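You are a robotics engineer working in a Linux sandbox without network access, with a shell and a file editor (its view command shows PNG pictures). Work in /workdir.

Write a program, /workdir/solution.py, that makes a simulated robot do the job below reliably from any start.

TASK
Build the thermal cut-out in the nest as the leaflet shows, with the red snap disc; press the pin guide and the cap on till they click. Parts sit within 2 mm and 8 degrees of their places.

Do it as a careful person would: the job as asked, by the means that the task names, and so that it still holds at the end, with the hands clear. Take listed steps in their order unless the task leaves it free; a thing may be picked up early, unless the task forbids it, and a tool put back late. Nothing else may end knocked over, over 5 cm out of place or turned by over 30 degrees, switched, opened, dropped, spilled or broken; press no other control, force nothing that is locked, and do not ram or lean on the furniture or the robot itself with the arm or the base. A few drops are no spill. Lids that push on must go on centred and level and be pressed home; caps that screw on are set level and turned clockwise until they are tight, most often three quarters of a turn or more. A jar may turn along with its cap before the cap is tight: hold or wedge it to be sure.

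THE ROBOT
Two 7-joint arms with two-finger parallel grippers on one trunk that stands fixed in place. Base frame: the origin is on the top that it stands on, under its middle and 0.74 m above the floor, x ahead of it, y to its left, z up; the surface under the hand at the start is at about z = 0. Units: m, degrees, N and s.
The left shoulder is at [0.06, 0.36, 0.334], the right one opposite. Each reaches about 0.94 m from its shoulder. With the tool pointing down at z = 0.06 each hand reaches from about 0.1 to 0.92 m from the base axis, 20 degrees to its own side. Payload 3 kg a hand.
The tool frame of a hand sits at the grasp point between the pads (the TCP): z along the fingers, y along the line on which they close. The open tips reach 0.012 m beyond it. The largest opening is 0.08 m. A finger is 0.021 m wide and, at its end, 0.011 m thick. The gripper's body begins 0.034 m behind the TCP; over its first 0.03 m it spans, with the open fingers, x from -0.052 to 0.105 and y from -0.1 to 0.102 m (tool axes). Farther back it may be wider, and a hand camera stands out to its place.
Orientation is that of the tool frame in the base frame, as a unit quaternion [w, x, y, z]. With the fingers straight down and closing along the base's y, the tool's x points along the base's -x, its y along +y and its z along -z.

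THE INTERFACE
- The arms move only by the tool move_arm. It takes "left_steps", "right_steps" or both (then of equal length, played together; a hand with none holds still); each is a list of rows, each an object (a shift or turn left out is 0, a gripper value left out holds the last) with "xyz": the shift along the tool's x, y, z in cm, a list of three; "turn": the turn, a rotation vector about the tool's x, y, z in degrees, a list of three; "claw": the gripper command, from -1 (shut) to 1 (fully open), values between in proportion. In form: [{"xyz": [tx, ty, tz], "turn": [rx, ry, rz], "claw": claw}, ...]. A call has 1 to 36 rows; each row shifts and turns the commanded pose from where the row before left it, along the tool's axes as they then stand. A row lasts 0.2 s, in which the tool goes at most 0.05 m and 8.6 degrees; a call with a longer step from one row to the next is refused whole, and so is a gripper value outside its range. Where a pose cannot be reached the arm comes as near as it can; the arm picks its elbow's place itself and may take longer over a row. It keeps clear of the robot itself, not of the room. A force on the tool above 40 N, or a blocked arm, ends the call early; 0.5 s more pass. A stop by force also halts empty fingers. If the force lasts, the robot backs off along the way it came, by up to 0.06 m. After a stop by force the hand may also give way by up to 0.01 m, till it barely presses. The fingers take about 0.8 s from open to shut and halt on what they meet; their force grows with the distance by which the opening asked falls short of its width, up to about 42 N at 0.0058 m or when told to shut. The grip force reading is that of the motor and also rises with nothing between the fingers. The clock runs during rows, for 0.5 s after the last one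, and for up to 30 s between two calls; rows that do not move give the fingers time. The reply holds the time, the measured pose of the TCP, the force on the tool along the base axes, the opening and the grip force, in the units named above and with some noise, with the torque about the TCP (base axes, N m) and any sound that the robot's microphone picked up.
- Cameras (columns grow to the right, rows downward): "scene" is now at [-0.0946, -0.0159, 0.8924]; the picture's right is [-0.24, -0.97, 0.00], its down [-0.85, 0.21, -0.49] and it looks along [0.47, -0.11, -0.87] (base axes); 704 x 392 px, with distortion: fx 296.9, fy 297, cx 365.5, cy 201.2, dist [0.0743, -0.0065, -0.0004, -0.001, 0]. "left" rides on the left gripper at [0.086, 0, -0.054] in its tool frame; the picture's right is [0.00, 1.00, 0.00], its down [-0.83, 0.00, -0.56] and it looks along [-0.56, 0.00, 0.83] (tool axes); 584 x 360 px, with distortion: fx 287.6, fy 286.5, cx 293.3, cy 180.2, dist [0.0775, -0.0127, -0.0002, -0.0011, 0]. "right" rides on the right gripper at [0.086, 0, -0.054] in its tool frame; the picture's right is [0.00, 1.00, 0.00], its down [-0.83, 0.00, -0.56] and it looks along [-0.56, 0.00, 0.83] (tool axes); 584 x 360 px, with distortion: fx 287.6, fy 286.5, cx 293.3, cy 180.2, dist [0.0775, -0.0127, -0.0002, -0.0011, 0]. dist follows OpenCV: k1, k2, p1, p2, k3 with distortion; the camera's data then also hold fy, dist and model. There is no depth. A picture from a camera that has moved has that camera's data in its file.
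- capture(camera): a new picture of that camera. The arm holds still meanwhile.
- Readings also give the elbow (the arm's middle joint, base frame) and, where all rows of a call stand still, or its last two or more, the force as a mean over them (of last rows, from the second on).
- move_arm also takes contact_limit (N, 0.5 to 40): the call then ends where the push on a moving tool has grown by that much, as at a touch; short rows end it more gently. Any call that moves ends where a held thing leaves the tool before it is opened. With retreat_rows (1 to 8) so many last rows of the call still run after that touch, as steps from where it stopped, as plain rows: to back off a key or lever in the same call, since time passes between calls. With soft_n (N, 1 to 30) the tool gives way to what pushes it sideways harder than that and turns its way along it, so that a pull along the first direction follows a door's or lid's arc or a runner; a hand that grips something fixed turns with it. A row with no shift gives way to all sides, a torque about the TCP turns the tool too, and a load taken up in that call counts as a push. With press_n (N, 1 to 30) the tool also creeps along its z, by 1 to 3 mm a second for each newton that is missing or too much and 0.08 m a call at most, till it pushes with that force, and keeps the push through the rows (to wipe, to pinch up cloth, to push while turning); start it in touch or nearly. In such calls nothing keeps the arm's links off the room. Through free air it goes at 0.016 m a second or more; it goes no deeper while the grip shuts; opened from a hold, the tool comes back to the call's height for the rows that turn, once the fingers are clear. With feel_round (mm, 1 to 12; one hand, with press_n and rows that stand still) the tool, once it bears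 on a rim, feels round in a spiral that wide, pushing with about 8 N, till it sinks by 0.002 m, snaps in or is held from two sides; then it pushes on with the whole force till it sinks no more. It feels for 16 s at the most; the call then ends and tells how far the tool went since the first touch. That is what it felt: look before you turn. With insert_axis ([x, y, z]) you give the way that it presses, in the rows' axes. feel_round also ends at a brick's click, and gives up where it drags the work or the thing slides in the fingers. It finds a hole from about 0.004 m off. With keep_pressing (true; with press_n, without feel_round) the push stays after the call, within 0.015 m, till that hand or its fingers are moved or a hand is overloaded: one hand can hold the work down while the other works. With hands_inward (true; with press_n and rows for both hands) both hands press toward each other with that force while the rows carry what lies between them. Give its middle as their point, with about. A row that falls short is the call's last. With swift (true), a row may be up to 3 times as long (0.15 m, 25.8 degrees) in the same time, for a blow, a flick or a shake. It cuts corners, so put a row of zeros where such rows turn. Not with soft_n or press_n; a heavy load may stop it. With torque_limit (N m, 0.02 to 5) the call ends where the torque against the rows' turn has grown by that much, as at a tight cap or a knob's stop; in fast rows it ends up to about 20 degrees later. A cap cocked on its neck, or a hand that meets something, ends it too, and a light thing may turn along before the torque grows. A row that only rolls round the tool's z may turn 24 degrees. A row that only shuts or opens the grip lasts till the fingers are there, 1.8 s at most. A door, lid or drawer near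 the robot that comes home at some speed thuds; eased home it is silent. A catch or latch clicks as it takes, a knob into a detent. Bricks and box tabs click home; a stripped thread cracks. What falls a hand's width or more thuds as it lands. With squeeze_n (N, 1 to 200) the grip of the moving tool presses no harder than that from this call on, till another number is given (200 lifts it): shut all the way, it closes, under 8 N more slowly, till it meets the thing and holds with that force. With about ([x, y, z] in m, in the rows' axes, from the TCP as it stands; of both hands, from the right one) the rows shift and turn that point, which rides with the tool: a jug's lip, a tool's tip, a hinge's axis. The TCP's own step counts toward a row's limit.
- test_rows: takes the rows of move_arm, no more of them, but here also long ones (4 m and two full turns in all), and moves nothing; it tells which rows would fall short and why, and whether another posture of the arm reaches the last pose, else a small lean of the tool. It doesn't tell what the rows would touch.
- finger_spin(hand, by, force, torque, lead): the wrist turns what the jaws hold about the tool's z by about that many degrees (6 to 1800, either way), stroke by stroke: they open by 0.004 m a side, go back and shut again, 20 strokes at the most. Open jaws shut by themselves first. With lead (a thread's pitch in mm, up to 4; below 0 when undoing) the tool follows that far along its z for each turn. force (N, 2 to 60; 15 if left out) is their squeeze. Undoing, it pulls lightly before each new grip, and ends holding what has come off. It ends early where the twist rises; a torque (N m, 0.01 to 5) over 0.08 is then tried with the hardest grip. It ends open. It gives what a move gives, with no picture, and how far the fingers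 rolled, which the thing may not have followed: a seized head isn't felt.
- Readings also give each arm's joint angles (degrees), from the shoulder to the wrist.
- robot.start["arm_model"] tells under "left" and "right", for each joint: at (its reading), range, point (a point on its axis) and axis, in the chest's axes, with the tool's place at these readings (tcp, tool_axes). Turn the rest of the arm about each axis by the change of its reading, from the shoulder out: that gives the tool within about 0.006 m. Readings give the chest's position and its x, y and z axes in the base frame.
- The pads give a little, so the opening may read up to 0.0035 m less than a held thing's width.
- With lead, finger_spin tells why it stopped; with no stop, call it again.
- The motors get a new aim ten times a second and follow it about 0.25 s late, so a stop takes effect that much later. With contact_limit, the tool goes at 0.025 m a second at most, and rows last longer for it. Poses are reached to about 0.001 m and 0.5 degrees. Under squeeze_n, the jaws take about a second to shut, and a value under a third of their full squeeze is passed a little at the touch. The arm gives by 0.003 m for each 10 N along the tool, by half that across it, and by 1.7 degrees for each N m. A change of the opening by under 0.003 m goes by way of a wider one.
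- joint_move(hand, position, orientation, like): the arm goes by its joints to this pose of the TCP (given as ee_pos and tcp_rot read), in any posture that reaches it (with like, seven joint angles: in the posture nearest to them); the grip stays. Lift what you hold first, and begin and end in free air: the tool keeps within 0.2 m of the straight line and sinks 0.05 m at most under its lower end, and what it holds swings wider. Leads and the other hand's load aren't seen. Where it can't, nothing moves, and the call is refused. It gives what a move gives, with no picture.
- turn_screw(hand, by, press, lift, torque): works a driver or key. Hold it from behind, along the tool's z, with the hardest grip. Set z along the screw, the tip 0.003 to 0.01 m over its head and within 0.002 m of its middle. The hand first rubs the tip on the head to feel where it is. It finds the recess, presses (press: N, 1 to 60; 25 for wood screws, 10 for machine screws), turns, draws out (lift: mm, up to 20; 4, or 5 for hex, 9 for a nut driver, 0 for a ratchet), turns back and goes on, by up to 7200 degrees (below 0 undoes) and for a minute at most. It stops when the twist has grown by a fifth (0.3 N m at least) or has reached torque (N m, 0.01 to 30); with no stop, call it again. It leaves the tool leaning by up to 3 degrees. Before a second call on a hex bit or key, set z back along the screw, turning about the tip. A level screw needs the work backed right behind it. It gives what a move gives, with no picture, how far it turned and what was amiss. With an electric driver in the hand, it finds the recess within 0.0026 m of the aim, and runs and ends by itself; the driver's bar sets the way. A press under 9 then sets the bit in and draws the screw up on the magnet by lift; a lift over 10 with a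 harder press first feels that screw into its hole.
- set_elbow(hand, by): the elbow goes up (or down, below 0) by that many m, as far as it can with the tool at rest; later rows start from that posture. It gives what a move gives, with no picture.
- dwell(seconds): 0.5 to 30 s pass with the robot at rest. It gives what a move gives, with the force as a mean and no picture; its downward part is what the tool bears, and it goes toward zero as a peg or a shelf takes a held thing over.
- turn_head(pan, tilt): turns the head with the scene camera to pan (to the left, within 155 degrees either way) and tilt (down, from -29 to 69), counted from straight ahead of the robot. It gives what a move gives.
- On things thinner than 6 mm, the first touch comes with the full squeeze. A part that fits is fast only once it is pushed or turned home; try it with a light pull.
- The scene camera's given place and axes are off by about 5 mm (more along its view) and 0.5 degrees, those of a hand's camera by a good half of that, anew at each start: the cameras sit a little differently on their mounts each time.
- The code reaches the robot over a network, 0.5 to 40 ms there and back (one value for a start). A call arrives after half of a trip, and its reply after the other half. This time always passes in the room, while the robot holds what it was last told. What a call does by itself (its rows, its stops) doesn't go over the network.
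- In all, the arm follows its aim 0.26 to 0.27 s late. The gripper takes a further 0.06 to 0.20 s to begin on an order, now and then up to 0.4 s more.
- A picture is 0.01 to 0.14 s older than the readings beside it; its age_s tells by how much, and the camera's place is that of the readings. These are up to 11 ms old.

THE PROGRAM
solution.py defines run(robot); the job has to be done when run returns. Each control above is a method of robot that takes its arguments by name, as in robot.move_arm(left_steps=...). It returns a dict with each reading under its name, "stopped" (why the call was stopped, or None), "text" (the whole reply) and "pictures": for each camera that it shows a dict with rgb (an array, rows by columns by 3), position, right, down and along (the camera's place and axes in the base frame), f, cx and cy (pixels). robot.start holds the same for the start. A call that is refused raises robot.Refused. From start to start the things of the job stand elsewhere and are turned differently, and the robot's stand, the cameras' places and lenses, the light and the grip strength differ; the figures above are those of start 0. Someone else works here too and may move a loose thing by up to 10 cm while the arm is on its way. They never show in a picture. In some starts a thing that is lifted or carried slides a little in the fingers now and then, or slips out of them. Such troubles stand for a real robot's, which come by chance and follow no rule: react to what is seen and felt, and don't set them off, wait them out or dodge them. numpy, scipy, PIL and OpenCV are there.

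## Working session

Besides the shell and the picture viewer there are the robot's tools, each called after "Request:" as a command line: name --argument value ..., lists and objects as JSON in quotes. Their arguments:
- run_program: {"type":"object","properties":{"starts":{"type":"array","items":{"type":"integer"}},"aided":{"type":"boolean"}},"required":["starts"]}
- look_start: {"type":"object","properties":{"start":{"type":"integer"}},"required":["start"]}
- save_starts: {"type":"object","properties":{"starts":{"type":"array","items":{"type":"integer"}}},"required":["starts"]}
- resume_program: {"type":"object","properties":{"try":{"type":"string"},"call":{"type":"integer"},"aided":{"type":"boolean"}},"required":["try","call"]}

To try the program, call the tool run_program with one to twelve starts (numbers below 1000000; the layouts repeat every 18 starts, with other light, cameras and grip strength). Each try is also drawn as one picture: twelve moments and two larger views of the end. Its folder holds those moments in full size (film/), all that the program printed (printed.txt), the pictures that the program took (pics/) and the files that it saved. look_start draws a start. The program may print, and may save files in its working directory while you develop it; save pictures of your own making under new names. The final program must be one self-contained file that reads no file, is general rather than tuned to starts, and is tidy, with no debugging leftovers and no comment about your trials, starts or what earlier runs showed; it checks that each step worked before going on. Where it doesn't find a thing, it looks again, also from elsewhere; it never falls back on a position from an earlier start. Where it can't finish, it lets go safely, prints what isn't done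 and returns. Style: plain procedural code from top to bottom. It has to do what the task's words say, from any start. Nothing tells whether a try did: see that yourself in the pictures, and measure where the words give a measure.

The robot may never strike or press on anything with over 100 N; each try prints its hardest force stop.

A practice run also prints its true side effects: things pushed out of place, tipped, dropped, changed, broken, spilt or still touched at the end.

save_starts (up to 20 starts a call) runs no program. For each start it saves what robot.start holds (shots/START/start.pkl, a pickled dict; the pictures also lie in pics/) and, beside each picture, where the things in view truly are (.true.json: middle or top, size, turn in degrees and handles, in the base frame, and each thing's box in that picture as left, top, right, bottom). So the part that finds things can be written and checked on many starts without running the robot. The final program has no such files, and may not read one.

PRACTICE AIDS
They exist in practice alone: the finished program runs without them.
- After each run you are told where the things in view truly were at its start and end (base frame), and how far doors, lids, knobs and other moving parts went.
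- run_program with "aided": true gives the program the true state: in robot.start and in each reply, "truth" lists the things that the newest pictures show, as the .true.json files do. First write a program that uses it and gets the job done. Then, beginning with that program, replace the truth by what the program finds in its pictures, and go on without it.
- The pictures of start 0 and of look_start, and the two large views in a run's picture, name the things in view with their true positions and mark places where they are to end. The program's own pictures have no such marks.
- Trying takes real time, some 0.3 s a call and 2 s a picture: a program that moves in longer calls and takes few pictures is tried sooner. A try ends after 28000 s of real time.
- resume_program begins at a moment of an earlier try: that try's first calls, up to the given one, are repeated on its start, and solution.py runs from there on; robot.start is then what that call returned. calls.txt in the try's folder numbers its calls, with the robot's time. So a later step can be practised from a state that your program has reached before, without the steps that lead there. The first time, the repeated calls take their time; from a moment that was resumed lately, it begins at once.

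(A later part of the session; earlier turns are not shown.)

```bash
cd /workdir; cat dev/p2_find.py dev/p2b_fallen.py
```

```text
# ---------------------------------------------------------------- finding things on the table

CELL = 2.0
GRID = np.stack(np.meshgrid(np.arange(-40, 640, CELL), np.arange(-520, 620, CELL), indexing='ij'), -1)
ARM_FEET = {'left': np.array([60.0, 360.0]), 'right': np.array([60.0, -360.0])}
LEAFLET_WIDTH, LEAFLET_HEIGHT, LEAFLET_LEAN = 420.0, 265.0, 0.36


def ring(radius, z, count=12):
    angle = np.arange(count) * 2 * np.pi / count
    return np.c_[radius * np.cos(angle), radius * np.sin(angle), np.full(count, float(z))]


# Points on the upper faces where a part shows its own colour.
COLOUR_SPOTS = {
    'nest': [(x, y, 21) for x in (-45, 45) for y in (-25, 0, 25)],
    'body': [(x, y, 18) for x in (-10, 0, 10) for y in (-16.5, 16.5)],
    'terminal': [(-8.5, -3, 6), (-8.5, 0, 6), (-8.5, 3, 6), (-3, 0, 8), (4, -4, 12), (4, 4, 12), (10, -4, 12), (10, 4, 12)],
    'bridge': [(x, y, 2.9) for x in (-13, -10, 10, 13) for y in (-2, 2)],
    'guide': [(x, y, 8) for x in (-20, 20) for y in (-8, 8)] + list(ring(10, 8, 4)),
    'disc': ring(12.7, 8), 'spare disc': ring(12.7, 8), 'cap': ring(12, 11.7),
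}


def tints(image):
    """Red over green, green over blue and brightness, each as a logarithm."""
    level = np.log(image + 8)
    return np.stack([level[..., 0] - level[..., 1], level[..., 1] - level[..., 2], level.mean(-1)], -1)


def has_colour(kind, tint):
    """Whether tints, taken relative to the table's, suit a kind of part."""
    red, yellow, light = np.moveaxis(tint, -1, 0)
    if kind == 'nest':
        return (red + yellow < -0.09) & (red + yellow > -0.5)
    if kind == 'body':
        return (light > 0.1) & (red + yellow > 0.07) & (red + yellow < 0.45)
    if kind == 'terminal':
        return (yellow > 0.2) & (red < 0.62 * yellow)
    if kind == 'bridge':
        return (yellow > 0.2) & (red > 0.5 * yellow) & (red < 1.6 * yellow)
    if kind == 'disc':
        return (red > 0.35) & (yellow < 0.45 * red)
    if kind == 'spare disc':
        return (red < -0.1) & (yellow < -0.25)
    grey = (np.abs(red) < 0.15) & (np.abs(yellow) < 0.15)
    return grey & (light < -0.15 if kind == 'guide' else light > -0.25)


def flatten(view, z):
    """The picture laid onto the table's grid at a height, and the cells that it covers."""
    points = np.concatenate([GRID, np.full(GRID.shape[:2] + (1,), float(z))], -1)
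    pixels = project(view, points)
    return sample(view['image'], pixels), in_picture(view, pixels, 1) & ~behind_fingers(view, points)


def table_tint(views):
    """The table's tints as one camera sees them."""
    cells = []
    for view in views:
        image, covered = flatten(view, 0)
        cells.append(tints(image[covered & (GRID[..., 0] < 420) & (np.abs(GRID[..., 1]) < 300)]))
    return np.median(np.vstack(cells), 0)


def find_leaflet(views):
    """Pose of the middle of the leaflet's front foot, the long bright step across the table; None if unseen."""
    steps = np.zeros(GRID.shape[:2], np.float32)
    for view in views:
        image, covered = flatten(view, 0)
        light = cv2.blur(tints(image)[..., 2], (3, 3))
        step = np.roll(light, -3, 0) - np.roll(light, 3, 0)
        valid = np.roll(covered, -4, 0) & np.roll(covered, 4, 0) & (GRID[..., 0] > 300) & (GRID[..., 0] < 625)
        steps = np.maximum(steps, valid * np.clip(step / 0.3, 0, 1))
    steps = cv2.blur(steps.astype(np.float32), (1, 3))
    best = (0.55, None)
    for yaw in np.arange(-25, 25.1, 1.0):
        turned = apply(frame(yaw=yaw), np.dstack([GRID, 0 * steps]))[..., :2]
        cells = (turned - GRID[0, 0]) / CELL
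        lines = cv2.remap(steps, *np.moveaxis(cells[..., ::-1].astype(np.float32), -1, 0), cv2.INTER_LINEAR)
        lines = cv2.blur(lines, (int(LEAFLET_WIDTH / CELL), 1), borderType=cv2.BORDER_CONSTANT)
        peak = np.unravel_index(lines.argmax(), lines.shape)
        if lines[peak] > best[0]:
            best = (lines[peak], frame([*turned[peak], 0], yaw))
    return best[1]


def covered_by_fixtures(view, leaflet, points):
    """Which points on the table lie behind the leaflet, an arm's foot or the mast, seen from the camera."""
    eye = view['camera'][:3, 3]
    result = np.zeros(points.shape[:-1], bool)
    for (x, y), radius, height in [(foot, 72, 330) for foot in ARM_FEET.values()] + [((0, 0), 42, 110)]:
        for z in np.arange(0, min(height, eye[2] - 20), 30.0):
            crossing = points[..., :2] + (eye[:2] - points[..., :2]) * z / eye[2]
            result |= np.linalg.norm(crossing - (x, y), axis=-1) < radius
    if leaflet is not None:
        eye, local = apply(invert(leaflet), eye), apply(invert(leaflet), points)
        depth, eye_depth = local[..., 0] - LEAFLET_LEAN * local[..., 2], eye[0] - LEAFLET_LEAN * eye[2]
        share = np.clip(depth / np.maximum(depth - eye_depth, 1e-6), 0, 1)
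        across = local[..., 1] + share * (eye[1] - local[..., 1])
        result |= (depth > -4) & (np.abs(across) < LEAFLET_WIDTH / 2 + 8)
    return result


def roundness(image, radius):
    """For each cell of a flattened picture, how clearly a circle of this radius lies around it."""
    level = np.log(image.mean(2) + 20)
    gx, gy = cv2.Sobel(level, cv2.CV_32F, 0, 1) / 8, cv2.Sobel(level, cv2.CV_32F, 1, 0) / 8
    total = np.zeros(level.shape, np.float32)
    for x, y, _ in ring(1.0, 0, 32):
        strength = np.maximum(np.abs(gx * x + gy * y) - np.abs(gy * x - gx * y), 0)
        shift = -int(round(x * radius / CELL)), -int(round(y * radius / CELL))
        total += np.roll(strength / (strength + 0.03), shift, (0, 1))
    return total / 32


def likely_places(view, kind, image, allowed):
    """Places on the table where the colours, or the round outline, suggest a part of this kind."""
    tint = tints(image) - view['table']
    if kind == 'guide':
        tint[..., 2] = np.log((image.mean(2) + 8) / (cv2.medianBlur(image.mean(2).astype(np.uint8), 45) + 8.0))
    mask = has_colour(kind, tint).astype(np.float32)
    size = {'nest': 80, 'body': 40, 'guide': 40, 'cap': 30, 'disc': 28, 'spare disc': 28}.get(kind, 20)
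    inner = cv2.GaussianBlur(mask, (0, 0), 0.35 * size / CELL)
    if kind == 'cap':
        merit = (roundness(image, 20.4) - 0.2) * (inner > 0.7)
    else:
        merit = inner - cv2.GaussianBlur(mask, (0, 0), size / CELL)
    width = int(size / CELL) | 1
    peaks = allowed & (merit > 0.1) & (merit >= cv2.dilate(merit, np.ones((width, width))))
    if kind in ('terminal', 'bridge'):
        warm = (tint[..., 0] + tint[..., 1] > 0.35).astype(np.float32)
        peaks &= cv2.blur(warm, (21, 21)) < 0.4
    return GRID[peaks][np.argsort(-merit[peaks])][:6 if kind in ('terminal', 'bridge') else 3]


def colour_score(view, kind, pose):
    """The share of a part's visible colour spots that have its colour."""
    spots = apply(pose, COLOUR_SPOTS[kind])
    pixels = project(view, spots)
    seen = in_picture(view, pixels, 1) & ~behind_fingers(view, spots)
    seen &= ~hidden(view, spots + pose[:3, 2] * 0.3, [(SHAPES[kind], pose)] + view['blockers'])
    colours = sample(view['image'], pixels[None])[0][seen]
    fits = has_colour(kind, tints(colours) - view['table'])
    if kind == 'body' or kind in ('terminal', 'bridge') and fits.any():
        fits |= colours.max(1) > 235
    return float(fits.mean()) if seen.any() else 0.0


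def alone_score(view, kind, pose):
    """The share of a line round the part's outline in the picture that shows bare table."""
    outline = cv2.convexHull(project(view, apply(pose, EDGES[kind][:, :3])).astype(np.float32))[:, 0]
    scale = millimetres_per_pixel(view, pose)
    corner = np.floor(outline.min(0) - 10 / scale - 4)
    mask = np.full(np.ceil(outline.max(0) + 10 / scale + 4 - corner).astype(int)[::-1], 1, np.uint8)
    cv2.fillConvexPoly(mask, np.rint(outline - corner).astype(np.int32), 0)
    distance = cv2.distanceTransform(mask, cv2.DIST_L2, 3)
    pixels = np.argwhere(np.abs(distance - 2 / scale - 1.5) < 0.6)[:, ::-1] + corner
    tint = tints(sample(view['image'], pixels[None])[0]) - view['table']
    return float(np.mean((tint[:, 0] < 0.14) & (tint[:, 1] < 0.18)))


def plain_score(view, pose):
    """The share of the cap's face that is free of edges."""
    spots = apply(pose, np.vstack([ring(radius, 11.7, 3 * radius) for radius in (4, 8, 12, 15)]))
    edges = sample(edge_maps(view, 1).max(0), project(view, spots)[None])
    return float(np.mean(edges < 0.4))


def dome_evidence(view, pose):
    """Above 0 if the red disc has its metal dome on the side that this pose says; its other face is red all over."""
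    middle = apply(pose, [[(0, 0, 4)]])
    red = has_colour('disc', tints(sample(view['image'], project(view, middle))) - view['table']).item()
    return pose[:3, 2] @ (view['camera'][:3, 3] - middle.ravel()) * (-1 if red else 1)


def credibility(view, kind, pose, score):
    """The edge score of a part on the table, lessened where colours or surroundings don't suit it."""
    if kind == 'disc' and dome_evidence(view, pose) < 0:
        return 0.0
    score *= min(1.0, 0.25 + colour_score(view, kind, pose)) * min(1.0, 0.15 + alone_score(view, kind, pose))
    return score * plain_score(view, pose) if kind == 'cap' else score


def find_parts(view, kinds, leaflet, near=None, reach=None):
    """The upright parts of these kinds that a picture shows on the table, as (kind, pose, score)."""
    image, covered = flatten(view, 9)
    allowed = cv2.erode(covered.astype(np.uint8), np.ones((11, 11))) > 0
    allowed &= ~covered_by_fixtures(view, leaflet, np.dstack([GRID, 0 * allowed]))
    if near is not None:
        allowed &= np.linalg.norm(GRID - near[:2, 3], axis=-1) < reach
    found = []
    for kind in kinds:
        for place in likely_places(view, kind, image, allowed):
            pose, score = locate(view, kind, frame([*place, 0]), 24 if kind in ('nest', 'body') else 11, 180)
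            whole = in_picture(view, project(view, apply(pose, EDGES[kind][:, :3]))).mean()
            score = credibility(view, kind, pose, score)
            if score > 0.3 and whole > 0.85:
                found.append((kind, pose, score))
    return found


def merge_sightings(sightings, views, leaflet):
    """One entry for each thing, the most credible first. Pictures that should show it and don't count against it."""
    things = []
    for kind, pose, score in sorted(sightings, key=lambda s: -s[2]):
        same = [t for t in things if t['kind'] == kind and apart(t['pose'], pose) < 14]
        if same:
            same[0]['scores'].append(score)
        else:
            things.append({'kind': kind, 'pose': pose, 'scores': [score]})
    for thing in things:
        around = apply(thing['pose'], ring(60 if thing['kind'] == 'nest' else 25, 9))
        chances = sum(bool((in_picture(view, project(view, around)) & ~behind_fingers(view, around)
                            & ~covered_by_fixtures(view, leaflet, around)).all()) for view in views)
        thing['credit'] = (sum(thing['scores']) + 0.4) / (max(chances, len(thing['scores'])) + 1)
    return sorted(things, key=lambda t: -t['credit'])


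def find_clutter(views, leaflet, things):
    """Table cells that hold coloured things which are no parts of this job."""
    coloured, plain = np.zeros((2,) + GRID.shape[:2], bool)
    for view in views:
        image, covered = flatten(view, 10)
        covered &= ~covered_by_fixtures(view, leaflet, np.dstack([GRID, 0 * covered]))
        tint = tints(image) - view['table']
        strong = cv2.morphologyEx((tint[..., 0] + tint[..., 1] > 0.4).astype(np.uint8), cv2.MORPH_OPEN, np.ones((3, 3)))
        coloured |= covered & (strong > 0)
        plain |= covered & (cv2.dilate(strong, np.ones((9, 9))) == 0)
    cells = GRID[::2, ::2][(coloured & ~plain)[::2, ::2]]
    for thing in things:
        radius = np.linalg.norm(EDGES[thing['kind']][:, :2], axis=1).max()
        cells = cells[np.linalg.norm(cells - thing['pose'][:2, 3], axis=1) > radius + 16]
    return cells



# ---------------------------------------------------------------- finding a part that has fallen

TIPS_OVER = ('terminal', 'bridge', 'disc')
CHANCE = np.random.default_rng(0)


def filling(kind):
    """Points spread through the solid of a part."""
    points = CHANCE.uniform(EDGES[kind][:, :3].min(0), EDGES[kind][:, :3].max(0), (20000, 3))
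    return points[inside(SHAPES[kind], points)]


FILLING = {kind: filling(kind) for kind in SHAPES}
MIDDLE = {kind: points.mean(0).round() for kind, points in FILLING.items()}


def relief(things):
    """The height of each of the table's cells with these things standing on it."""
    heights = np.zeros(GRID.shape[:2])
    for thing in things:
        near = np.linalg.norm(GRID - thing['pose'][:2, 3], axis=-1) < 70
        for z in np.arange(1.0, 60.0):
            points = apply(invert(thing['pose']), np.c_[GRID[near], np.full(near.sum(), z - 0.5)])
            heights[near] = np.maximum(heights[near], z * inside(SHAPES[thing['kind']], points))
    return heights


def turn_points(turns, points):
    """The points under each of many rotations."""
    return np.swapaxes(turns @ points.T, 1, 2)


def jolted(turns, sizes):
    """The rotations, each turned further at random by about these angles round the base axes."""
    return Rotation.from_rotvec(CHANCE.normal(size=(len(turns), 3)) * sizes, degrees=True).as_matrix() @ turns


def resting_heights(kind, places, turns, heights):
    """How high a part's middle lies over each place when the part, turned thus, touches the relief."""
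    edges = EDGES[kind][::3, :3]
    points = turn_points(turns, (edges if kind in TIPS_OVER else edges[edges[:, 2] < 1]) - MIDDLE[kind])
    cells = np.rint((points[..., :2] + places[:, None] - GRID[0, 0]) / CELL).astype(int)
    cells = cells.clip(0, np.array(heights.shape) - 1)
    return (heights[cells[..., 0], cells[..., 1]] - points[..., 2]).max(1)


def lay_down(kind, places, heights):
    """Rotations in which a part could lie at these places: it tilts till its middle is as low as can be."""
    rolls = CHANCE.choice((0, 0, 90, -90, 180) if kind in TIPS_OVER else (0,), len(places))
    turns = Rotation.from_euler('xz', np.c_[rolls, CHANCE.uniform(0, 360, len(places))], degrees=True).as_matrix()
    lowest = resting_heights(kind, places, turns, heights)
    for size in np.geomspace(15, 2, 30):
        tilted = jolted(turns, (size, size, 0))
        height = resting_heights(kind, places, tilted, heights)
        turns[height < lowest], lowest = tilted[height < lowest], np.minimum(height, lowest)
    return turns


def pixel_indices(view, points):
    """Row and column of each point, kept within the picture."""
    pixels = np.rint(project(view, points)).astype(int).clip(0, np.array(view['image'].shape[1::-1]) - 1)
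    return pixels[..., 1], pixels[..., 0]


def rough_fits(view, mask, kind, middles, turns, blur):
    """For many poses of a part, how well its edges meet the picture's and how much of it lies on its own colour."""
    edges = EDGES[kind][::1 + len(EDGES[kind]) // 130]
    rays = np.einsum('nji,nj->ni', turns, view['camera'][:3, 3] - middles)
    rays /= np.linalg.norm(rays, axis=1)[:, None]
    seen = ~np.any([inside(SHAPES[kind], edges[:, :3] + step * rays[:, None]) for step in (0.7, 4, 9)], 0)
    points = middles[:, None] + turn_points(turns, edges[:, :3] - MIDDLE[kind])
    along = project(view, points + turn_points(turns, edges[:, 3:])) - project(view, points)
    direction = np.rint(np.arctan2(along[..., 0], -along[..., 1]) / (np.pi / 8)).astype(int) % 8
    strength = edge_maps(view, blur)[(direction, *pixel_indices(view, points))]
    colour = mask[pixel_indices(view, middles[:, None] + turn_points(turns, FILLING[kind][:60] - MIDDLE[kind]))]
    return (strength * seen).sum(1) / seen.sum(1), colour.mean(1)


def find_fallen(views, kind, spot, things):
    """Pose and score of a part that lies anyhow near a spot, on the table or on one of the things.
    Many poses in which it could have come to rest are tried, and the best of them are varied in ever smaller steps."""
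    heights = relief(things)
    masks = [has_colour(kind, tints(view['image']) - view['table']).astype(np.float32) for view in views]
    near = np.linalg.norm(GRID - spot, axis=-1) < 95
    middles = np.c_[GRID[near], cv2.blur(heights, (7, 7))[near] + MIDDLE[kind][2]]
    odds = np.mean([cv2.blur(mask, (15, 15))[pixel_indices(view, middles)] for view, mask in zip(views, masks)], 0) ** 4
    places = CHANCE.choice(GRID[near], 6000, p=(odds + 1e-6) / (odds + 1e-6).sum())
    turns = lay_down(kind, places, heights)
    for blur, size in ((4, 2.0), (3, 1.5), (3, 1.0), (2, 0.7), (2, 0.5), (1, 0.3), (1, 0)):
        middles = np.c_[places, resting_heights(kind, places, turns, heights)]
        edge, colour = np.mean([rough_fits(view, mask, kind, middles, turns, blur) for view, mask in zip(views, masks)], 0)
        scores = edge * (0.2 + 0.8 * colour)
        best = np.repeat(np.argsort(-scores)[:100], 20)
        places = places[best] + CHANCE.normal(size=(len(best), 2)) * size
        turns = jolted(turns[best], 4 * size)
    pose = frame(middles[best[0]] - turns[0] @ MIDDLE[kind])
    pose[:3, :3] = turns[0]
    if kind == 'disc' and sum(dome_evidence(view, pose) for view in views) < 0:
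        pose = pose @ motion([0, 0, 8, 180, 0, 0])
    return pose, np.median([edge_score(view, kind, pose) for view in views]) * min(1.0, 0.4 + colour[best[0]])
```

```bash
cd /workdir; cat dev/p3_robot.py dev/p4_routes.py
```

```text
# ---------------------------------------------------------------- moving the arms

HANDS = ('left', 'right')
SIDE = {'left': 1, 'right': -1}
DOWN = np.diag([-1.0, 1.0, -1.0, 1.0])
TIP = 12.1

# What is known during a run: the robot, its last reply, the hands' aims and cameras, and the things on the table.
world = {}


class Unfinished(Exception):
    """The job cannot go on; the argument says why."""


def ask(control, **arguments):
    reply = getattr(world['robot'], control)(**arguments)
    if 'left_ee_pos' in reply:
        world['reply'] = reply
    if any(sound in str(reply.get('heard')) for sound in ('snap', 'click')):
        world['clicked'] = True
    if 'pop' in str(reply.get('heard')):
        world['popped'] = True
    note_reply(control, arguments, reply)
    return reply


def tool_pose(hand):
    w, x, y, z = world['reply'][hand + '_tcp_rot']
    pose = frame(1000 * np.array(world['reply'][hand + '_ee_pos']))
    pose[:3, :3] = Rotation.from_quat([x, y, z, w]).as_matrix()
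    return pose


def opening(hand):
    return 1000 * world['reply'][hand + '_opening']


def pointing_down(position, yaw=0.0, lean=0.0):
    """A tool pose with the fingers down; a lean about the line on which they close lifts the camera's side."""
    return frame(position, yaw) @ motion([0, 0, 0, 0, lean, 0]) @ DOWN


def easy_yaw(hand, spot):
    """The tool's yaw over a spot on the table when the wrist is in the middle of its range."""
    x, y = spot - ARM_FEET[hand]
    return np.degrees(np.arctan2(y, x)) - 45 * SIDE[hand]


def wrist_yaw(hand, pose):
    """The tool's yaw, counted in the turn that the wrist can make at this place."""
    middle = easy_yaw(hand, pose[:2, 3])
    return middle + wrap(yaw_of(pose) - middle)


def path(hand, stations, step=45.0, turn=8.0):
    """Poses along straight lines through the stations, the first one included."""
    poses = stations[:1]
    for start, end in zip(stations, stations[1:]):
        shift, spin = end[:3, 3] - start[:3, 3], wrist_yaw(hand, end) - wrist_yaw(hand, start)
        rest = difference(start, frame(yaw=-spin) @ end)[3:]
        count = int(np.ceil(max(np.linalg.norm(shift) / step, (abs(spin) + np.linalg.norm(rest)) / turn) - 1e-6))
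        for share in np.arange(1, count + 1) / count:
            pose = frame(yaw=share * spin) @ start @ motion([0, 0, 0, *(share * rest)])
            pose[:3, 3] = start[:3, 3] + share * shift
            poses.append(pose)
    return poses


def rows_along(poses):
    steps = [difference(start, end) for start, end in zip(poses, poses[1:])]
    return [{'xyz': (step[:3] / 10).tolist(), 'turn': step[3:].tolist()} for step in steps]


def rehearse(hand, stations):
    """What the robot says of a way through these stations from where the hand is; nothing moves."""
    rows = rows_along(path(hand, [world['aim'][hand]] + stations, 400.0, 120.0))
    try:
        text = ask('test_rows', **{hand + '_steps': rows or [{}]})['text']
    except world['robot'].Refused:
        return 'too long, it would fall short'
    note_test(hand, text, stations[-1])
    return text


def move(hand, stations, step=45.0, **options):
    """Moves a hand through the stations; tells whether it got there without a stop."""
    poses = path(hand, [world['aim'][hand]] + stations, step)
    for first in range(0, len(poses) - 1, 36):
        part = poses[first:first + 37]
        reply = ask('move_arm', **{hand + '_steps': rows_along(part)}, **options)
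        miss = difference(tool_pose(hand), part[-1])
        if reply['stopped'] or np.linalg.norm(miss[:3]) > 12 or np.linalg.norm(miss[3:]) > 4:
            world['aim'][hand] = tool_pose(hand)
            return False
        world['aim'][hand] = part[-1]
    return True


def settle(hand, target, tolerance=0.35):
    """Brings the tool's measured pose onto a target close by. A hop frees the joints, which stick in tiny moves."""
    move(hand, [target], 10.0)
    for attempt in range(6):
        miss = difference(tool_pose(hand), target)
        if (np.abs(miss) <= tolerance * np.array([1, 1, 2, 1.5, 1.5, 1.5])).all():
            break
        world['aim'][hand] = target @ invert(motion((0.6 if attempt else 1.0) * miss))
        move(hand, [shifted(target, (0, 0, 3)), target], 10.0)
    note('   settled', attempt, difference(tool_pose(hand), target))


def raise_by(hand, height, step=20.0):
    return move(hand, [shifted(world['aim'][hand], (0, 0, height))], step)


def set_fingers(hand, width, squeeze=200):
    ask('move_arm', **{hand + '_steps': [{'claw': float(np.clip(width / 40 - 1, -1, 1))}, {}, {}]}, squeeze_n=squeeze)


def finger_boxes(width):
    """The tapering fingers at this opening, as the low and high corners of boxes in the tool's frame."""
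    boxes = [[(-10.5, width / 2, TIP - back), (10.5, width / 2 + 12.5 + 0.46 * back, TIP - front)]
             for front, back in itertools.pairwise((0, 4, 9, 14, 20, 30, 46))]
    return np.sort(np.vstack([boxes, np.multiply(boxes, (1, -1, 1))]), axis=1)


def look(hand, blockers=()):
    """A picture from a hand at rest."""
    ask('dwell', seconds=0.5)
    view = make_view(ask('capture', camera=hand)['pictures'][hand], tool_pose(hand) @ world['mount'][hand])
    view.update(hand=hand, tool=tool_pose(hand), fingers=finger_boxes(opening(hand)), blockers=list(blockers),
                table=world['table'].get(hand))
    note_view(view)
    return view


# ---------------------------------------------------------------- keeping clear of things

# The gripper's body, the box on its back, the camera and the wrist, as corners of boxes in the tool's frame.
HAND_BOXES = np.array([[(-28, -103, -110), (28, 103, -34)], [(-53, -20, -85), (-28, 20, -40)],
                       [(28, -20, -100), (106, 20, -56)], [(66, -20, -56), (92, 20, -40)],
                       [(-55, -55, -260), (55, 55, -110)]], float)

# The room that the fingers and what they hold need on a journey.
LOAD_BOX = np.array([[(-36, -45, -34), (36, 45, 22)]], float)

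# Points on the axes of the arms' feet and of the mast, with the distance that a hand keeps from them.
POSTS = [(np.array([(*foot, z) for foot in ARM_FEET.values() for z in range(0, 91, 15)]), 98),
         (np.array([(0, 0, z) for z in range(0, 400, 15)], float), 32)]


def obstacles(left_out=None):
    """Points on all that stands on the table."""
    clouds = [apply(thing['pose'], EDGES[thing['kind']][::2, :3])
              for thing in world['loose'] + world['built'] if thing is not left_out]
    if world['built']:
        clouds.append(apply(world['built'][0]['pose'], [(x, y, 4) for x in (-72, -63, 63, 72) for y in range(-12, 13, 4)]))
    if world['leaflet'] is not None:
        face = [(LEAFLET_LEAN * z - 7, y, z) for z in np.linspace(0, LEAFLET_HEIGHT, 34)
                for y in np.linspace(-LEAFLET_WIDTH / 2 - 16, LEAFLET_WIDTH / 2 + 16, 46)]
        clouds.append(apply(world['leaflet'], face))
    clouds += [np.c_[world['clutter'], np.full(len(world['clutter']), z)] for z in (5, 30, 55, 80)]
    return np.vstack(clouds)


def distance_to(boxes, tool, points, reach):
    """How near any of the points comes to boxes that ride with the tool, or the reach if none comes nearer."""
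    local, boxes = apply(invert(tool), points), np.array(boxes)
    local = local[((local > boxes.min((0, 1)) - reach) & (local < boxes.max((0, 1)) + reach)).all(1)]
    return np.linalg.norm(local - local.clip(boxes[:, :1], boxes[:, 1:]), axis=2).min(initial=reach)


def lowest_point(boxes, tool):
    return tool[2, 3] + (boxes * tool[2, :3]).min(1).sum(1).min()


def clearance(tool, fingers, points):
    """How near a hand with these fingers comes to any of the points; 0 if it meets the table or the robot."""
    if lowest_point(HAND_BOXES, tool) < 4 or any(distance_to(HAND_BOXES, tool, axis, radius) < radius for axis, radius in POSTS):
        return 0.0
    return min(distance_to(boxes, tool, points, 30.0) for boxes in (fingers, HAND_BOXES))


def at_height(pose, z):
    return shifted(pose, (0, 0, z - pose[2, 3]))


def routes(hand, start, end, left_out=None):
    """Lists of stations that lead up, across and down to the end with the hand clear of everything."""
    points = obstacles(left_out)
    top = max([24.0] + [apply(thing['pose'], EDGES[thing['kind']][:, :3])[:, 2].max() for thing in world['built']])
    aside = np.array([np.clip(min(start[0, 3], end[0, 3]), 250, 300), (start[1, 3] + end[1, 3]) / 2])
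    for height in (top + 34, 170, 330):
        up, over = (at_height(pose, max(height, pose[2, 3])) for pose in (start, end))
        ways = [[up, over]]
        for place in (aside, start[:2, 3], end[:2, 3]):
            via = [*place, max(up[2, 3], over[2, 3])]
            ways.append([up, shifted(up, via - up[:3, 3]), shifted(over, via - over[:3, 3]), over])
        for way in ways:
            if all(clearance(pose, LOAD_BOX, points) > 9 for pose in path(hand, way, 25.0, 12.0)):
                yield way + [end]


def find_route(hand, end, left_out=None, before=()):
    """The stations of a clear route that the arm can follow, beginning with those given; None if there is none."""
    for way in routes(hand, before[-1] if before else world['aim'][hand], end, left_out):
        verdict = rehearse(hand, [*before, *way])
        if 'fall short' not in verdict:
            return [*before, *way]
        if 'no clear posture' in verdict:
            break
    return None


def travel(hand, end, left_out=None):
    """Takes a hand to a pose by a clear route; tells whether it got there."""
    way = find_route(hand, end, left_out)
    return way is not None and move(hand, way)


def twisted(hand):
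    """Whether the arm has wandered far from its upright posture."""
    joints = world['reply'][hand + '_joint angles']
    return abs(joints[2]) > 60 or abs(joints[0]) > 115


def unfold(hand):
    """Frees an arm that finds no route: the hand rises, and leaves its shoulder where it is folded up close to it."""
    outward = world['aim'][hand][:2, 3] - ARM_FEET[hand]
    radius = np.linalg.norm(outward)
    shift = outward / radius * np.clip(370 - radius, 0, 100)
    note('unfold', hand, pp(world['aim'][hand]), shift)
    move(hand, [shifted(world['aim'][hand], (*shift, max(150 - world['aim'][hand][2, 3], 20)))], 5.0, contact_limit=10)
    raise_by(hand, max(360 - world['aim'][hand][2, 3], 0))


def park(hand):
    """Takes a hand up and out of the way, and sets its arm upright."""
    place = pointing_down((360, 420 * SIDE[hand], 360))
    if apart(world['aim'][hand], place) > 30:
        travel(hand, place)
    if apart(world['aim'][hand], place) > 30:
        unfold(hand)
    if twisted(hand) or apart(world['aim'][hand], place) > 30:
        note('joint move', hand, world['reply'][hand + '_joint angles'])
        try:
            ask('joint_move', hand=hand, position=(place[:3, 3] / 1000).tolist(), orientation=[0, 0, 1, 0],
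                like=[-8, -45, 0, 157, 0, 68, -8])
        except world['robot'].Refused as refusal:
            print(f'The {hand} arm could not be parked: {refusal}')
        world['aim'][hand] = tool_pose(hand)
        note('   now', world['reply'][hand + '_joint angles'])


def make_room_for(hand):
    park(HANDS[1 - HANDS.index(hand)])


# ---------------------------------------------------------------- surveying the table

# Tool places, yaws and leans from which the left hand surveys the table; the right one takes their mirror images.
# The later rounds are for things that the first doesn't show.
SURVEY_ROUNDS = [[((395, 170, 295), 0, 25), ((231, 160, 287), 0, 34)],
                 [((490, 330, 310), 0, 34), ((400, 20, 300), 0, 34), ((260, 120, 295), -70, 10)],
                 [((300, 60, 300), -120, 5), ((350, 300, 300), -20, 34), ((470, 180, 305), 0, 30)]]


def survey_pictures(hand, spots):
    make_room_for(hand)
    set_fingers(hand, 0)
    views = []
    for (x, y, z), yaw, lean in spots:
        if travel(hand, pointing_down((x, y * SIDE[hand], z), yaw * SIDE[hand], lean)):
            views.append(look(hand))
    if views and hand not in world['table']:
        world['table'][hand] = table_tint(views)
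        for view in views:
            view['table'] = world['table'][hand]
    return views


def overlap(thing, other):
    """Whether the middle of one thing lies within the outline of another."""
    return any((np.abs(apply(invert(a['pose']), b['pose'][:3, 3])[:2]) < EDGES[a['kind']][:, :2].max(0) + 6).all()
               for a, b in ((thing, other), (other, thing)))


def choose_things(candidates, wanted):
    """The most credible candidates for the wanted kinds; those near the nest are preferred."""
    def merit(thing):
        far = world['built'] and apart(thing['pose'], world['built'][0]['pose']) > 340
        doubted = any(kind == thing['kind'] and apart(pose, thing['pose']) < 12 for kind, pose in world['mistaken'])
        return thing['credit'] * (0.6 if far else 1.0) * (0.6 if doubted else 1.0)

    chosen = []
    for thing in sorted(candidates, key=merit, reverse=True):
        count = sum(other['kind'] == thing['kind'] for other in chosen)
        if count < wanted.count(thing['kind']) and merit(thing) > 0.3:
            if not any(overlap(thing, other) for other in chosen + world['built'][:1]):
                chosen.append(thing)
    return chosen


def survey(wanted):
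    """Looks over the table, from more and more places, till it has found things of all the wanted kinds."""
    views, sightings = [], []
    for spots in SURVEY_ROUNDS:
        new = [view for hand in HANDS for view in survey_pictures(hand, spots)]
        views += new
        leaflet = find_leaflet(views)
        world['leaflet'] = world['leaflet'] if leaflet is None else leaflet
        sightings += [found for view in new for found in find_parts(view, set(wanted), world['leaflet'])]
        things = choose_things(merge_sightings(sightings, views, world['leaflet']), wanted)
        note('survey', [(t['kind'], pp(t['pose'])[[0, 1, 3]].round().tolist(), round(t['credit'], 2)) for t in things])
        if sum(thing['kind'] != 'spare disc' for thing in things) == len(wanted) - wanted.count('spare disc'):
            break
    if world['built']:
        world['clutter'] = find_clutter(views, world['leaflet'], things + world['built'])
    return things


def fit_camera(views, given, nest):
    """Fits a camera's pose on its hand and the nest's pose to pictures of the empty nest."""
    free = np.eye(6)[[0, 1, 5]]
    sigmas, total = np.array([3, 3, 4, 0.4, 0.4, 0.4, 30, 30, 30.0]), np.zeros(9)
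    fits = [locate(view, 'nest', nest, 16, 4)[0] for view in views]
    for reach in (3, 3, 3, 2, 2):
        matches = [match_edges(view, 'nest', pose, reach) for view, pose in zip(views, fits)]

        def residuals(step):
            mount, pose = given @ motion((total + step)[:6]), nest @ motion((total + step)[6:] @ free)
            return np.concatenate([((project(view, apply(pose, points), view['tool'] @ mount) - targets) * normals).sum(1)
                                   for view, (points, targets, normals, _, _) in zip(views, matches)])

        width = 0.25 * reach if total.any() else 5.0
        total = total + robust_step(residuals, np.concatenate([m[3] for m in matches]) / 3, sigmas, total, width)
        fits = [nest @ motion(total[6:] @ free)] * len(views)
        for view in views:
            view['camera'] = view['tool'] @ given @ motion(total[:6])
    return given @ motion(total[:6]), fits[0], min(edge_score(view, 'nest', fits[0]) for view in views)


def look_round(hand, spot, offsets):
    """Pictures of a spot on the table from four sides, with the tool at these offsets from it."""
    make_room_for(hand)
    set_fingers(hand, 80)
    outward = spot - ARM_FEET[hand]
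    views = []
    for turn, offset in zip((-120, -40, 40, 120), offsets):
        yaw = easy_yaw(hand, spot) + turn * SIDE[hand]
        place = apply(frame((*spot, 0), yaw), offset)
        for extra in (0, 40, 80):
            if travel(hand, pointing_down(place + [*(extra * outward / np.linalg.norm(outward)), extra], yaw)):
                views.append(look(hand))
                break
    return views


def calibrate(hand, nest):
    """Looks at the nest from several sides to learn how the hand's camera really sits."""
    views = look_round(hand, nest['pose'][:2, 3], [(10, 30, 110), (-20, -60, 180), (10, 20, 80), (-30, 50, 140)])
    if len(views) < 2:
        raise Unfinished(f'the {hand} hand cannot look at the nest')
    world['mount'][hand], nest['pose'], score = fit_camera(views, world['mount'][hand], nest['pose'])
    note('calibrated', hand, len(views), difference(np.eye(4), world['mount'][hand]), pp(nest['pose']), score)
    if score < 0.3:
        raise Unfinished(f'the {hand} camera does not show the nest clearly')
```

```bash
cd /workdir; sed -n 1,330p dev/p5_task.py
```

```text
# ---------------------------------------------------------------- planning a grip

ORDER = ['body', 'terminal', 'terminal', 'bridge', 'guide', 'disc', 'cap']
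FLAT_SIDED = ('body', 'terminal', 'guide')
SNAPS_ON = ('guide', 'cap')
SPARE_OPENING = 8

# For each part: the fingertips' place on it, and the turns and widths at which it can be gripped.
GRIPS = {
    'body': ((0, 0, 8), [(0, 40), (180, 40), (90, 46), (270, 46)]),
    'terminal': ((13.5, 0, 2), [(0, 12), (180, 12)]),
    'bridge': ((0, 0, 7), [(turn, 8) for turn in range(0, 360, 15)]),
    'guide': ((0, 0, 3.5), [(0, 40), (180, 40), (90, 46), (270, 46)]),
    'disc': ((0, 0, 5), [(turn, 30) for turn in range(0, 360, 15)]),
    'cap': ((0, 0, 3), [(turn, 41) for turn in range(0, 360, 15)]),
}

# Leans of the hand for getting at a part that is hemmed in, and how far short of its middle the fingertips stay.
SIDE_GRIPS = [(0, 0), (0, 12), (20, 0), (35, 0), (45, 0), (-12, 0), (-22, 0), (-22, 5), (-26, 7),
              (-30, 0), (-30, 3), (-30, 4.5), (-30, 6)]

# For each part: the part that carries it, its seat on that one, and three heights over the seat: where it meets
# its guides, where it may be let go, and where the hand aims. The cap is kept off its catch till it is pressed.
SEATS = {
    'body': ('nest', (0, 0, 16), 5, 1.5, -2), 'terminal': ('body', (21.5, 0, 6), 12, 3.0, -2),
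    'bridge': ('body', (0, 0, 12), 6, 0.8, -2), 'guide': ('body', (0, 0, 18), 5, 3.0, -2),
    'disc': ('guide', (0, 0, 8), 4.5, 1.5, -2), 'cap': ('guide', (0, 0, 8), 8.5, 5.2, 2.6),
}


def height_of(kind):
    return EDGES[kind][:, 2].max()


def lies_flat(pose):
    """Whether a part in this pose stands upright on the table."""
    return pose[2, 2] > np.cos(np.radians(9)) and pose[2, 3] < 3


def carrier_of(kind):
    return next(thing for thing in world['built'] if thing['kind'] == SEATS[kind][0])


def free_seats(kind):
    """The poses, on the part that carries it, which a part may take."""
    seats = [frame(yaw=turn) @ frame(SEATS[kind][1]) for turn in range(0, 360, 180 if PERIOD[kind] else 30)]
    taken = [thing['pose'] for thing in world['built'] if thing['kind'] == kind]
    return [seat for seat in seats if all(apart(carrier_of(kind)['pose'] @ seat, pose) > 10 for pose in taken)]


def strain(hand, tool):
    """A cost that grows as a pose nears the limits of the arm's reach or of its wrist, or one that has failed."""
    radius, roll = np.linalg.norm(tool[:2, 3] - ARM_FEET[hand]), abs(wrist_yaw(hand, tool) - easy_yaw(hand, tool[:2, 3]))
    failures = sum(other == hand and np.abs(difference(pose, tool)).max() < 10 for other, pose in world['failed'])
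    return max(375 - radius, 0) / 20 + max(radius - 600, 0) / 60 + roll / 150 + max(roll - 140, 0) / 5 + failures


def room_to_grip(tool, width, points):
    return min(clearance(tool, finger_boxes(width + extra), points) for extra in (0, SPARE_OPENING))


def grip_options(thing, pose):
    """Ways to take a loose part from this pose straight to a seat, the best first."""
    kind, points, options = thing['kind'], obstacles(thing), []
    tips, turns = GRIPS[kind]
    for turn, width in turns:
        grip = pointing_down(np.add(tips, (0, 0, TIP)), turn)
        room = room_to_grip(pose @ grip, width, points)
        for seat in free_seats(kind) if room > 1.5 else []:
            placed = carrier_of(kind)['pose'] @ seat @ grip
            for hand in HANDS if clearance(placed, finger_boxes(width + 5), points) > 0.4 else []:
                cost = 12 / room + strain(hand, pose @ grip) + strain(hand, placed) + (turn % 180 > 0) * bool(PERIOD[kind])
                options.append({'hand': hand, 'grip': grip, 'down': grip, 'width': width, 'seat': seat, 'cost': cost})
    return sorted(options, key=lambda option: option['cost'])


def standing_grip(kind, grip):
    """The tool's pose, over a place on the table, in which it stands a part up that it holds with this grip, and
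    the tilt that the part keeps because the hand can lean no further. One that is upside down is first set on its
    side. None if neither can be done."""
    axis = np.cross(grip[:3, 2], (0, 0, -1))
    for tilt in (0, 10, 20, 30) + (90, 100) * bool(grip[2, 2] > 0.5):
        back = motion([0, 0, 0, *(tilt * axis / (np.linalg.norm(axis) + 1e-9))])
        low = min(apply(back, EDGES[kind][:, :3])[:, 2].min(), lowest_point(finger_boxes(20), back @ grip) - 0.5)
        tool = shifted(back @ grip, (0, 0, -low))
        if lowest_point(HAND_BOXES, tool) > 4:
            return tool, tilt
    return None


def grasp_across(cloud, level, lean, short):
    """Tool pose and width for a grip on a cloud of points, with the fingertips at the height of a level frame and
    closing along its y axis. None if the pads would not reach down to the widest part of what is between them."""
    tips = level @ pointing_down((-short, 0, 10 * abs(np.sin(np.radians(lean)))), 0, lean)
    x, y, beyond = apply(invert(tips), cloud).T
    between, gripped = (np.abs(x) < 11) & (beyond < 1), (np.abs(x) < 9) & (beyond < -2)
    if not gripped.any() or np.ptp(y[gripped]) < 0.8 * np.ptp(y[between]):
        return None
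    across = y[apply(invert(level), cloud)[:, 2] > -1]
    return tips @ frame((0, (across.min() + across.max()) / 2, -TIP)), np.ptp(across)


def side_grips(thing):
    """Ways to get hold of a loose part just to move it, leaning or askew if need be; the best first."""
    kind, pose, points, options = thing['kind'], thing['pose'], obstacles(thing), []
    cloud = apply(pose, EDGES[kind][:, :3])
    middle, bottom = (cloud.min(0) + cloud.max(0))[:2] / 2, cloud[:, 2].min()
    for turn, (lean, short) in itertools.product(range(0, 360, 15), SIDE_GRIPS):
        for lift in np.arange(1.5, 30, 3) if short < 10 or kind in FLAT_SIDED else []:
            grasp = grasp_across(cloud, frame((*middle, bottom + lift), heading_of(pose) + turn), lean, short)
            standing = grasp and standing_grip(kind, invert(pose) @ grasp[0])
            room = room_to_grip(*grasp, points) if standing and grasp[1] < 70 else 0
            if room > 1.5:
                (tool, width), (down, tilt) = grasp, standing
                askew = 2 * (turn % 90 > 0 and kind in FLAT_SIDED) + 6 * abs(pose[:3, 2] @ tool[:3, 1])
                cost = 12 / room + abs(lean) / 15 + short / 5 + askew + width / 40 + lift / 6 + tilt / 10
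                options += [{'hand': hand, 'grip': invert(pose) @ tool, 'down': down, 'width': width,
                             'cost': cost + strain(hand, tool)} for hand in HANDS]
            if room > 4:
                break
    return sorted(options, key=lambda option: option['cost'])


def free_places(thing):
    """Poses on the open table from which a part can be taken to its seat, each with the cost of that."""
    points, nest = obstacles(thing)[:, :2], world['built'][0]['pose']
    spots = [np.array([x, nest[1, 3] + y]) for x in range(160, 381, 20) for y in range(-220, 221, 20)]
    spots.sort(key=lambda spot: np.linalg.norm(spot - thing['pose'][:2, 3]) / 30 + max(abs(spot[1]) - 150, 0) / 4
               + max(240 - spot[0], 0) / 8 - min(np.linalg.norm(points - spot, axis=1).min(), 60))
    chosen = []
    for spot in spots[:60]:
        if len(chosen) < 4 and all(np.linalg.norm(spot - other) > 70 for other in chosen):
            chosen.append(spot)
    places = [frame((*spot, 0), heading_of(thing['pose']) + turn) for spot in chosen
              for turn in ((0, 50, -50, 100, -100) if PERIOD[thing['kind']] else (0,))]
    return [(place, options[0]['cost']) for place in places if (options := grip_options(thing, place))]


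def places_for(hand, grip, places, points):
    """Those of the free places where a hand with this grip has room to put the part, the best first."""
    ranked = sorted(places, key=lambda entry: entry[1] + strain(hand, entry[0] @ grip))
    return [place for place, _ in ranked if clearance(place @ grip, finger_boxes(60), points) > 6]


def reachable(thing, options, count):
    """Of each hand's best options those that its arm can get to, with the route there."""
    for hand in dict.fromkeys(option['hand'] for option in options):
        make_room_for(hand)
        for option in [option for option in options if option['hand'] == hand][:count]:
            there = find_route(hand, thing['pose'] @ option['grip'], thing)
            if there:
                yield option, there


def plan_grip(thing):
    """The best way to take a loose part to a seat that an arm can really follow; None if there is none."""
    for option, there in reachable(thing, grip_options(thing, thing['pose']), 16):
        if find_route(option['hand'], carrier_of(thing['kind'])['pose'] @ option['seat'] @ option['grip'], thing, there):
            note('plan', thing['kind'], option['hand'], pp(there[-1]), 'cost', option['cost'])
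            return option
    return None


def plan_move_aside(thing):
    """A way to take a part from where it is hemmed in to the open table; None if there is none."""
    places = free_places(thing)
    for option, there in reachable(thing, side_grips(thing), 30):
        for place in places_for(option['hand'], option['down'], places, obstacles(thing))[:4]:
            if find_route(option['hand'], place @ option['down'], thing, there):
                note('plan aside', thing['kind'], option['hand'], pp(there[-1]), 'to', pp(place), 'cost', option['cost'])
                return dict(option, place=place)
    return None


# ---------------------------------------------------------------- picking a part up

def blockers(things):
    return [(SHAPES[thing['kind']], thing['pose']) for thing in things]


def without(things, thing):
    return [other for other in things if other is not thing]


def nearest_turn(kind, pose, former):
    """Of the poses in which a part looks the same, the one turned most like the former."""
    turn = wrap(yaw_of(pose) - yaw_of(former))
    return pose @ frame(yaw=(wrap(turn, PERIOD[kind]) if PERIOD[kind] else 0) - turn)


def mislay(hand, thing):
    """Forgets how a part lies and notes where to search for it."""
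    world['loose'] = without(world['loose'], thing)
    world['mislaid'][thing['kind']] = hand, [thing['pose'][:2, 3]]


def update_loose(view, thing):
    """Renews the places of a part and its neighbours from a picture; tells whether the part was seen."""
    missing = []
    for other in world['loose']:
        shown = in_picture(view, project(view, other['pose'][:3, 3]), 30)
        if other is thing or shown and lies_flat(other['pose']) and apart(other['pose'], thing['pose']) < 120:
            pose, score = locate(view, other['kind'], other['pose'], 6, 180 if other['kind'] == 'terminal' else 14)
            note('   seen', other['kind'], pp(pose), 'moved', apart(pose, other['pose']), 'score', score, credibility(view, other['kind'], pose, score))
            if credibility(view, other['kind'], pose, score) > 0.4:
                other['pose'] = pose
            else:
                missing.append(other)
    for other in list(missing):
        kind = other['kind']
        sightings = [{'kind': kind, 'pose': pose, 'credit': score}
                     for _, pose, score in find_parts(view, [kind], world['leaflet'], other['pose'], 130)]
        sightings = [sighting for sighting in sightings if sighting['credit'] > 0.4
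                     and not any(overlap(sighting, known) for known in without(world['loose'], other))]
        for sighting in choose_things(sightings, [kind]):
            note('   found again', kind, pp(sighting['pose']), sighting['credit'])
            other['pose'] = nearest_turn(kind, sighting['pose'], other['pose'])
            missing = without(missing, other)
    return all(other is not thing for other in missing)


def look_for(hand, thing, yaw):
    """Looks at a loose part from above, and from higher up if it is not there; tells whether it was seen."""
    for z, lean in ((130, 0), (290, 20)):
        spots = (apply(frame(thing['pose'][:3, 3], yaw), (-back, 0, z)) for back in (0, 50, 100))
        if any(travel(hand, pointing_down(spot, yaw, lean * share)) for spot, share in zip(spots, (1, 0.5, 0))):
            if update_loose(look(hand), thing):
                return True
    world['mistaken'].append((thing['kind'], thing['pose']))
    mislay(hand, thing)
    return False


def pose_in_hand(kind, tool, pose):
    """Where a part that stood at this pose sits in the tool's frame once the pads have centred and squared it."""
    held = invert(tool) @ pose
    if kind in FLAT_SIDED:
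        held[:3, :3] = frame(yaw=-wrap(np.degrees(np.arctan2(held[1, 0], held[0, 0])), 90))[:3, :3] @ held[:3, :3]
    held[1, 3] = 0
    return held


def hover(thing, option):
    """Brings the open fingers just over a loose part, whose place is checked on the way if it stands on the table.
    Gives their height over the grip, or None if the grip has to be planned anew."""
    hand, kind, grip, planned = option['hand'], thing['kind'], option['grip'], thing['pose']
    set_fingers(hand, option['width'] + SPARE_OPENING)
    if lies_flat(planned) and not look_for(hand, thing, yaw_of(planned @ grip)):
        return None
    change, tool = difference(planned, thing['pose']), thing['pose'] @ grip
    if np.linalg.norm(change[:2]) > 6 or abs(change[5]) > 8:
        return None
    height = apply(planned, EDGES[kind][:, :3])[:, 2].max() + 7 - lowest_point(finger_boxes(0), tool)
    if not (travel(hand, shifted(tool, (0, 0, height + 20)), thing)
            and move(hand, [shifted(tool, (0, 0, height))], 5.0, contact_limit=4)):
        return None
    if lies_flat(planned):
        pose, score = locate(look(hand, blockers(world['built'])), kind, thing['pose'], 3, 5)
        note('hover', kind, pp(pose), difference(thing['pose'], pose), score)
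        if score < 0.35:
            return None
        thing['pose'] = pose
    settle(hand, shifted(thing['pose'] @ grip, (0, 0, height)), 0.6)
    return height


def pick_up(thing, option):
    """Grips a loose part; tells whether the hand holds it."""
    height = hover(thing, option)
    if height is None:
        return False
    hand, kind, pose = option['hand'], thing['kind'], thing['pose']
    if move(hand, [shifted(world['aim'][hand], (0, 0, 3 - height))], 3.0, contact_limit=3):
        world['aim'][hand] = tool_pose(hand)
        if move(hand, [pose @ option['grip']], 1.5, contact_limit=3):
            settle(hand, pose @ option['grip'], 0.45)
    if tool_pose(hand)[2, 3] < (pose @ option['grip'])[2, 3] + 1.5:
        set_fingers(hand, 0)
        note('gripped', kind, 'opening', opening(hand), difference(pose @ option['grip'], tool_pose(hand)))
        if -4 < opening(hand) - option['width'] < 2 or 'place' in option and opening(hand) > 3:
            world['loose'] = without(world['loose'], thing)
            world['holding'] = dict(option, kind=kind, origin=pose, held=pose_in_hand(kind, tool_pose(hand), pose))
            if not lies_flat(pose):
                raise_by(hand, 45, 10.0)
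            return True
        set_fingers(hand, option['width'] + SPARE_OPENING)
    note('not gripped', kind, difference(pose @ option['grip'], tool_pose(hand)))
    raise_by(hand, height + 10)
    if not lies_flat(pose):
        mislay(hand, thing)
    return False


# ---------------------------------------------------------------- putting a part down

def still_held():
    """Whether anything is left between the fingers of the hand that carries a part.
    If it is gone, spots along its way are noted for the search."""
    holding = world['holding']
    if holding and opening(holding['hand']) < 3:
        note('LOST', holding['kind'], pp(holding['origin']), pp(tool_pose(holding['hand'])))
        print(f'The {holding["kind"]} has slipped from the fingers.')
        start, end = holding['origin'][:2, 3], tool_pose(holding['hand'])[:2, 3]
        count = int(np.linalg.norm(end - start) / 120) + 1
        world['mislaid'][holding['kind']] = holding['hand'], np.linspace(start, end, 2 * count + 1)[1::2]
        world['holding'] = None
    return world['holding'] is not None


def release():
    holding, world['holding'] = world['holding'], None
    set_fingers(holding['hand'], holding['width'] + 6)
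    raise_by(holding['hand'], 30, 10.0)


def set_down(place):
    """Puts the held part on the table at this place; tells whether the hand is empty then."""
    kind, hand, grip = (world['holding'][key] for key in ('kind', 'hand', 'down'))
    if travel(hand, shifted(place @ grip, (0, 0, 14))) and still_held():
        move(hand, [shifted(place @ grip, (0, 0, -3))], 1.0, contact_limit=2.5)
        note('set down', kind, difference(place @ grip, tool_pose(hand)))
        release()
        world['loose'].insert(0, {'kind': kind, 'pose': place})
    return not still_held()


def put_back():
    """Sets the held part down where it came from, or else on the open table."""
```

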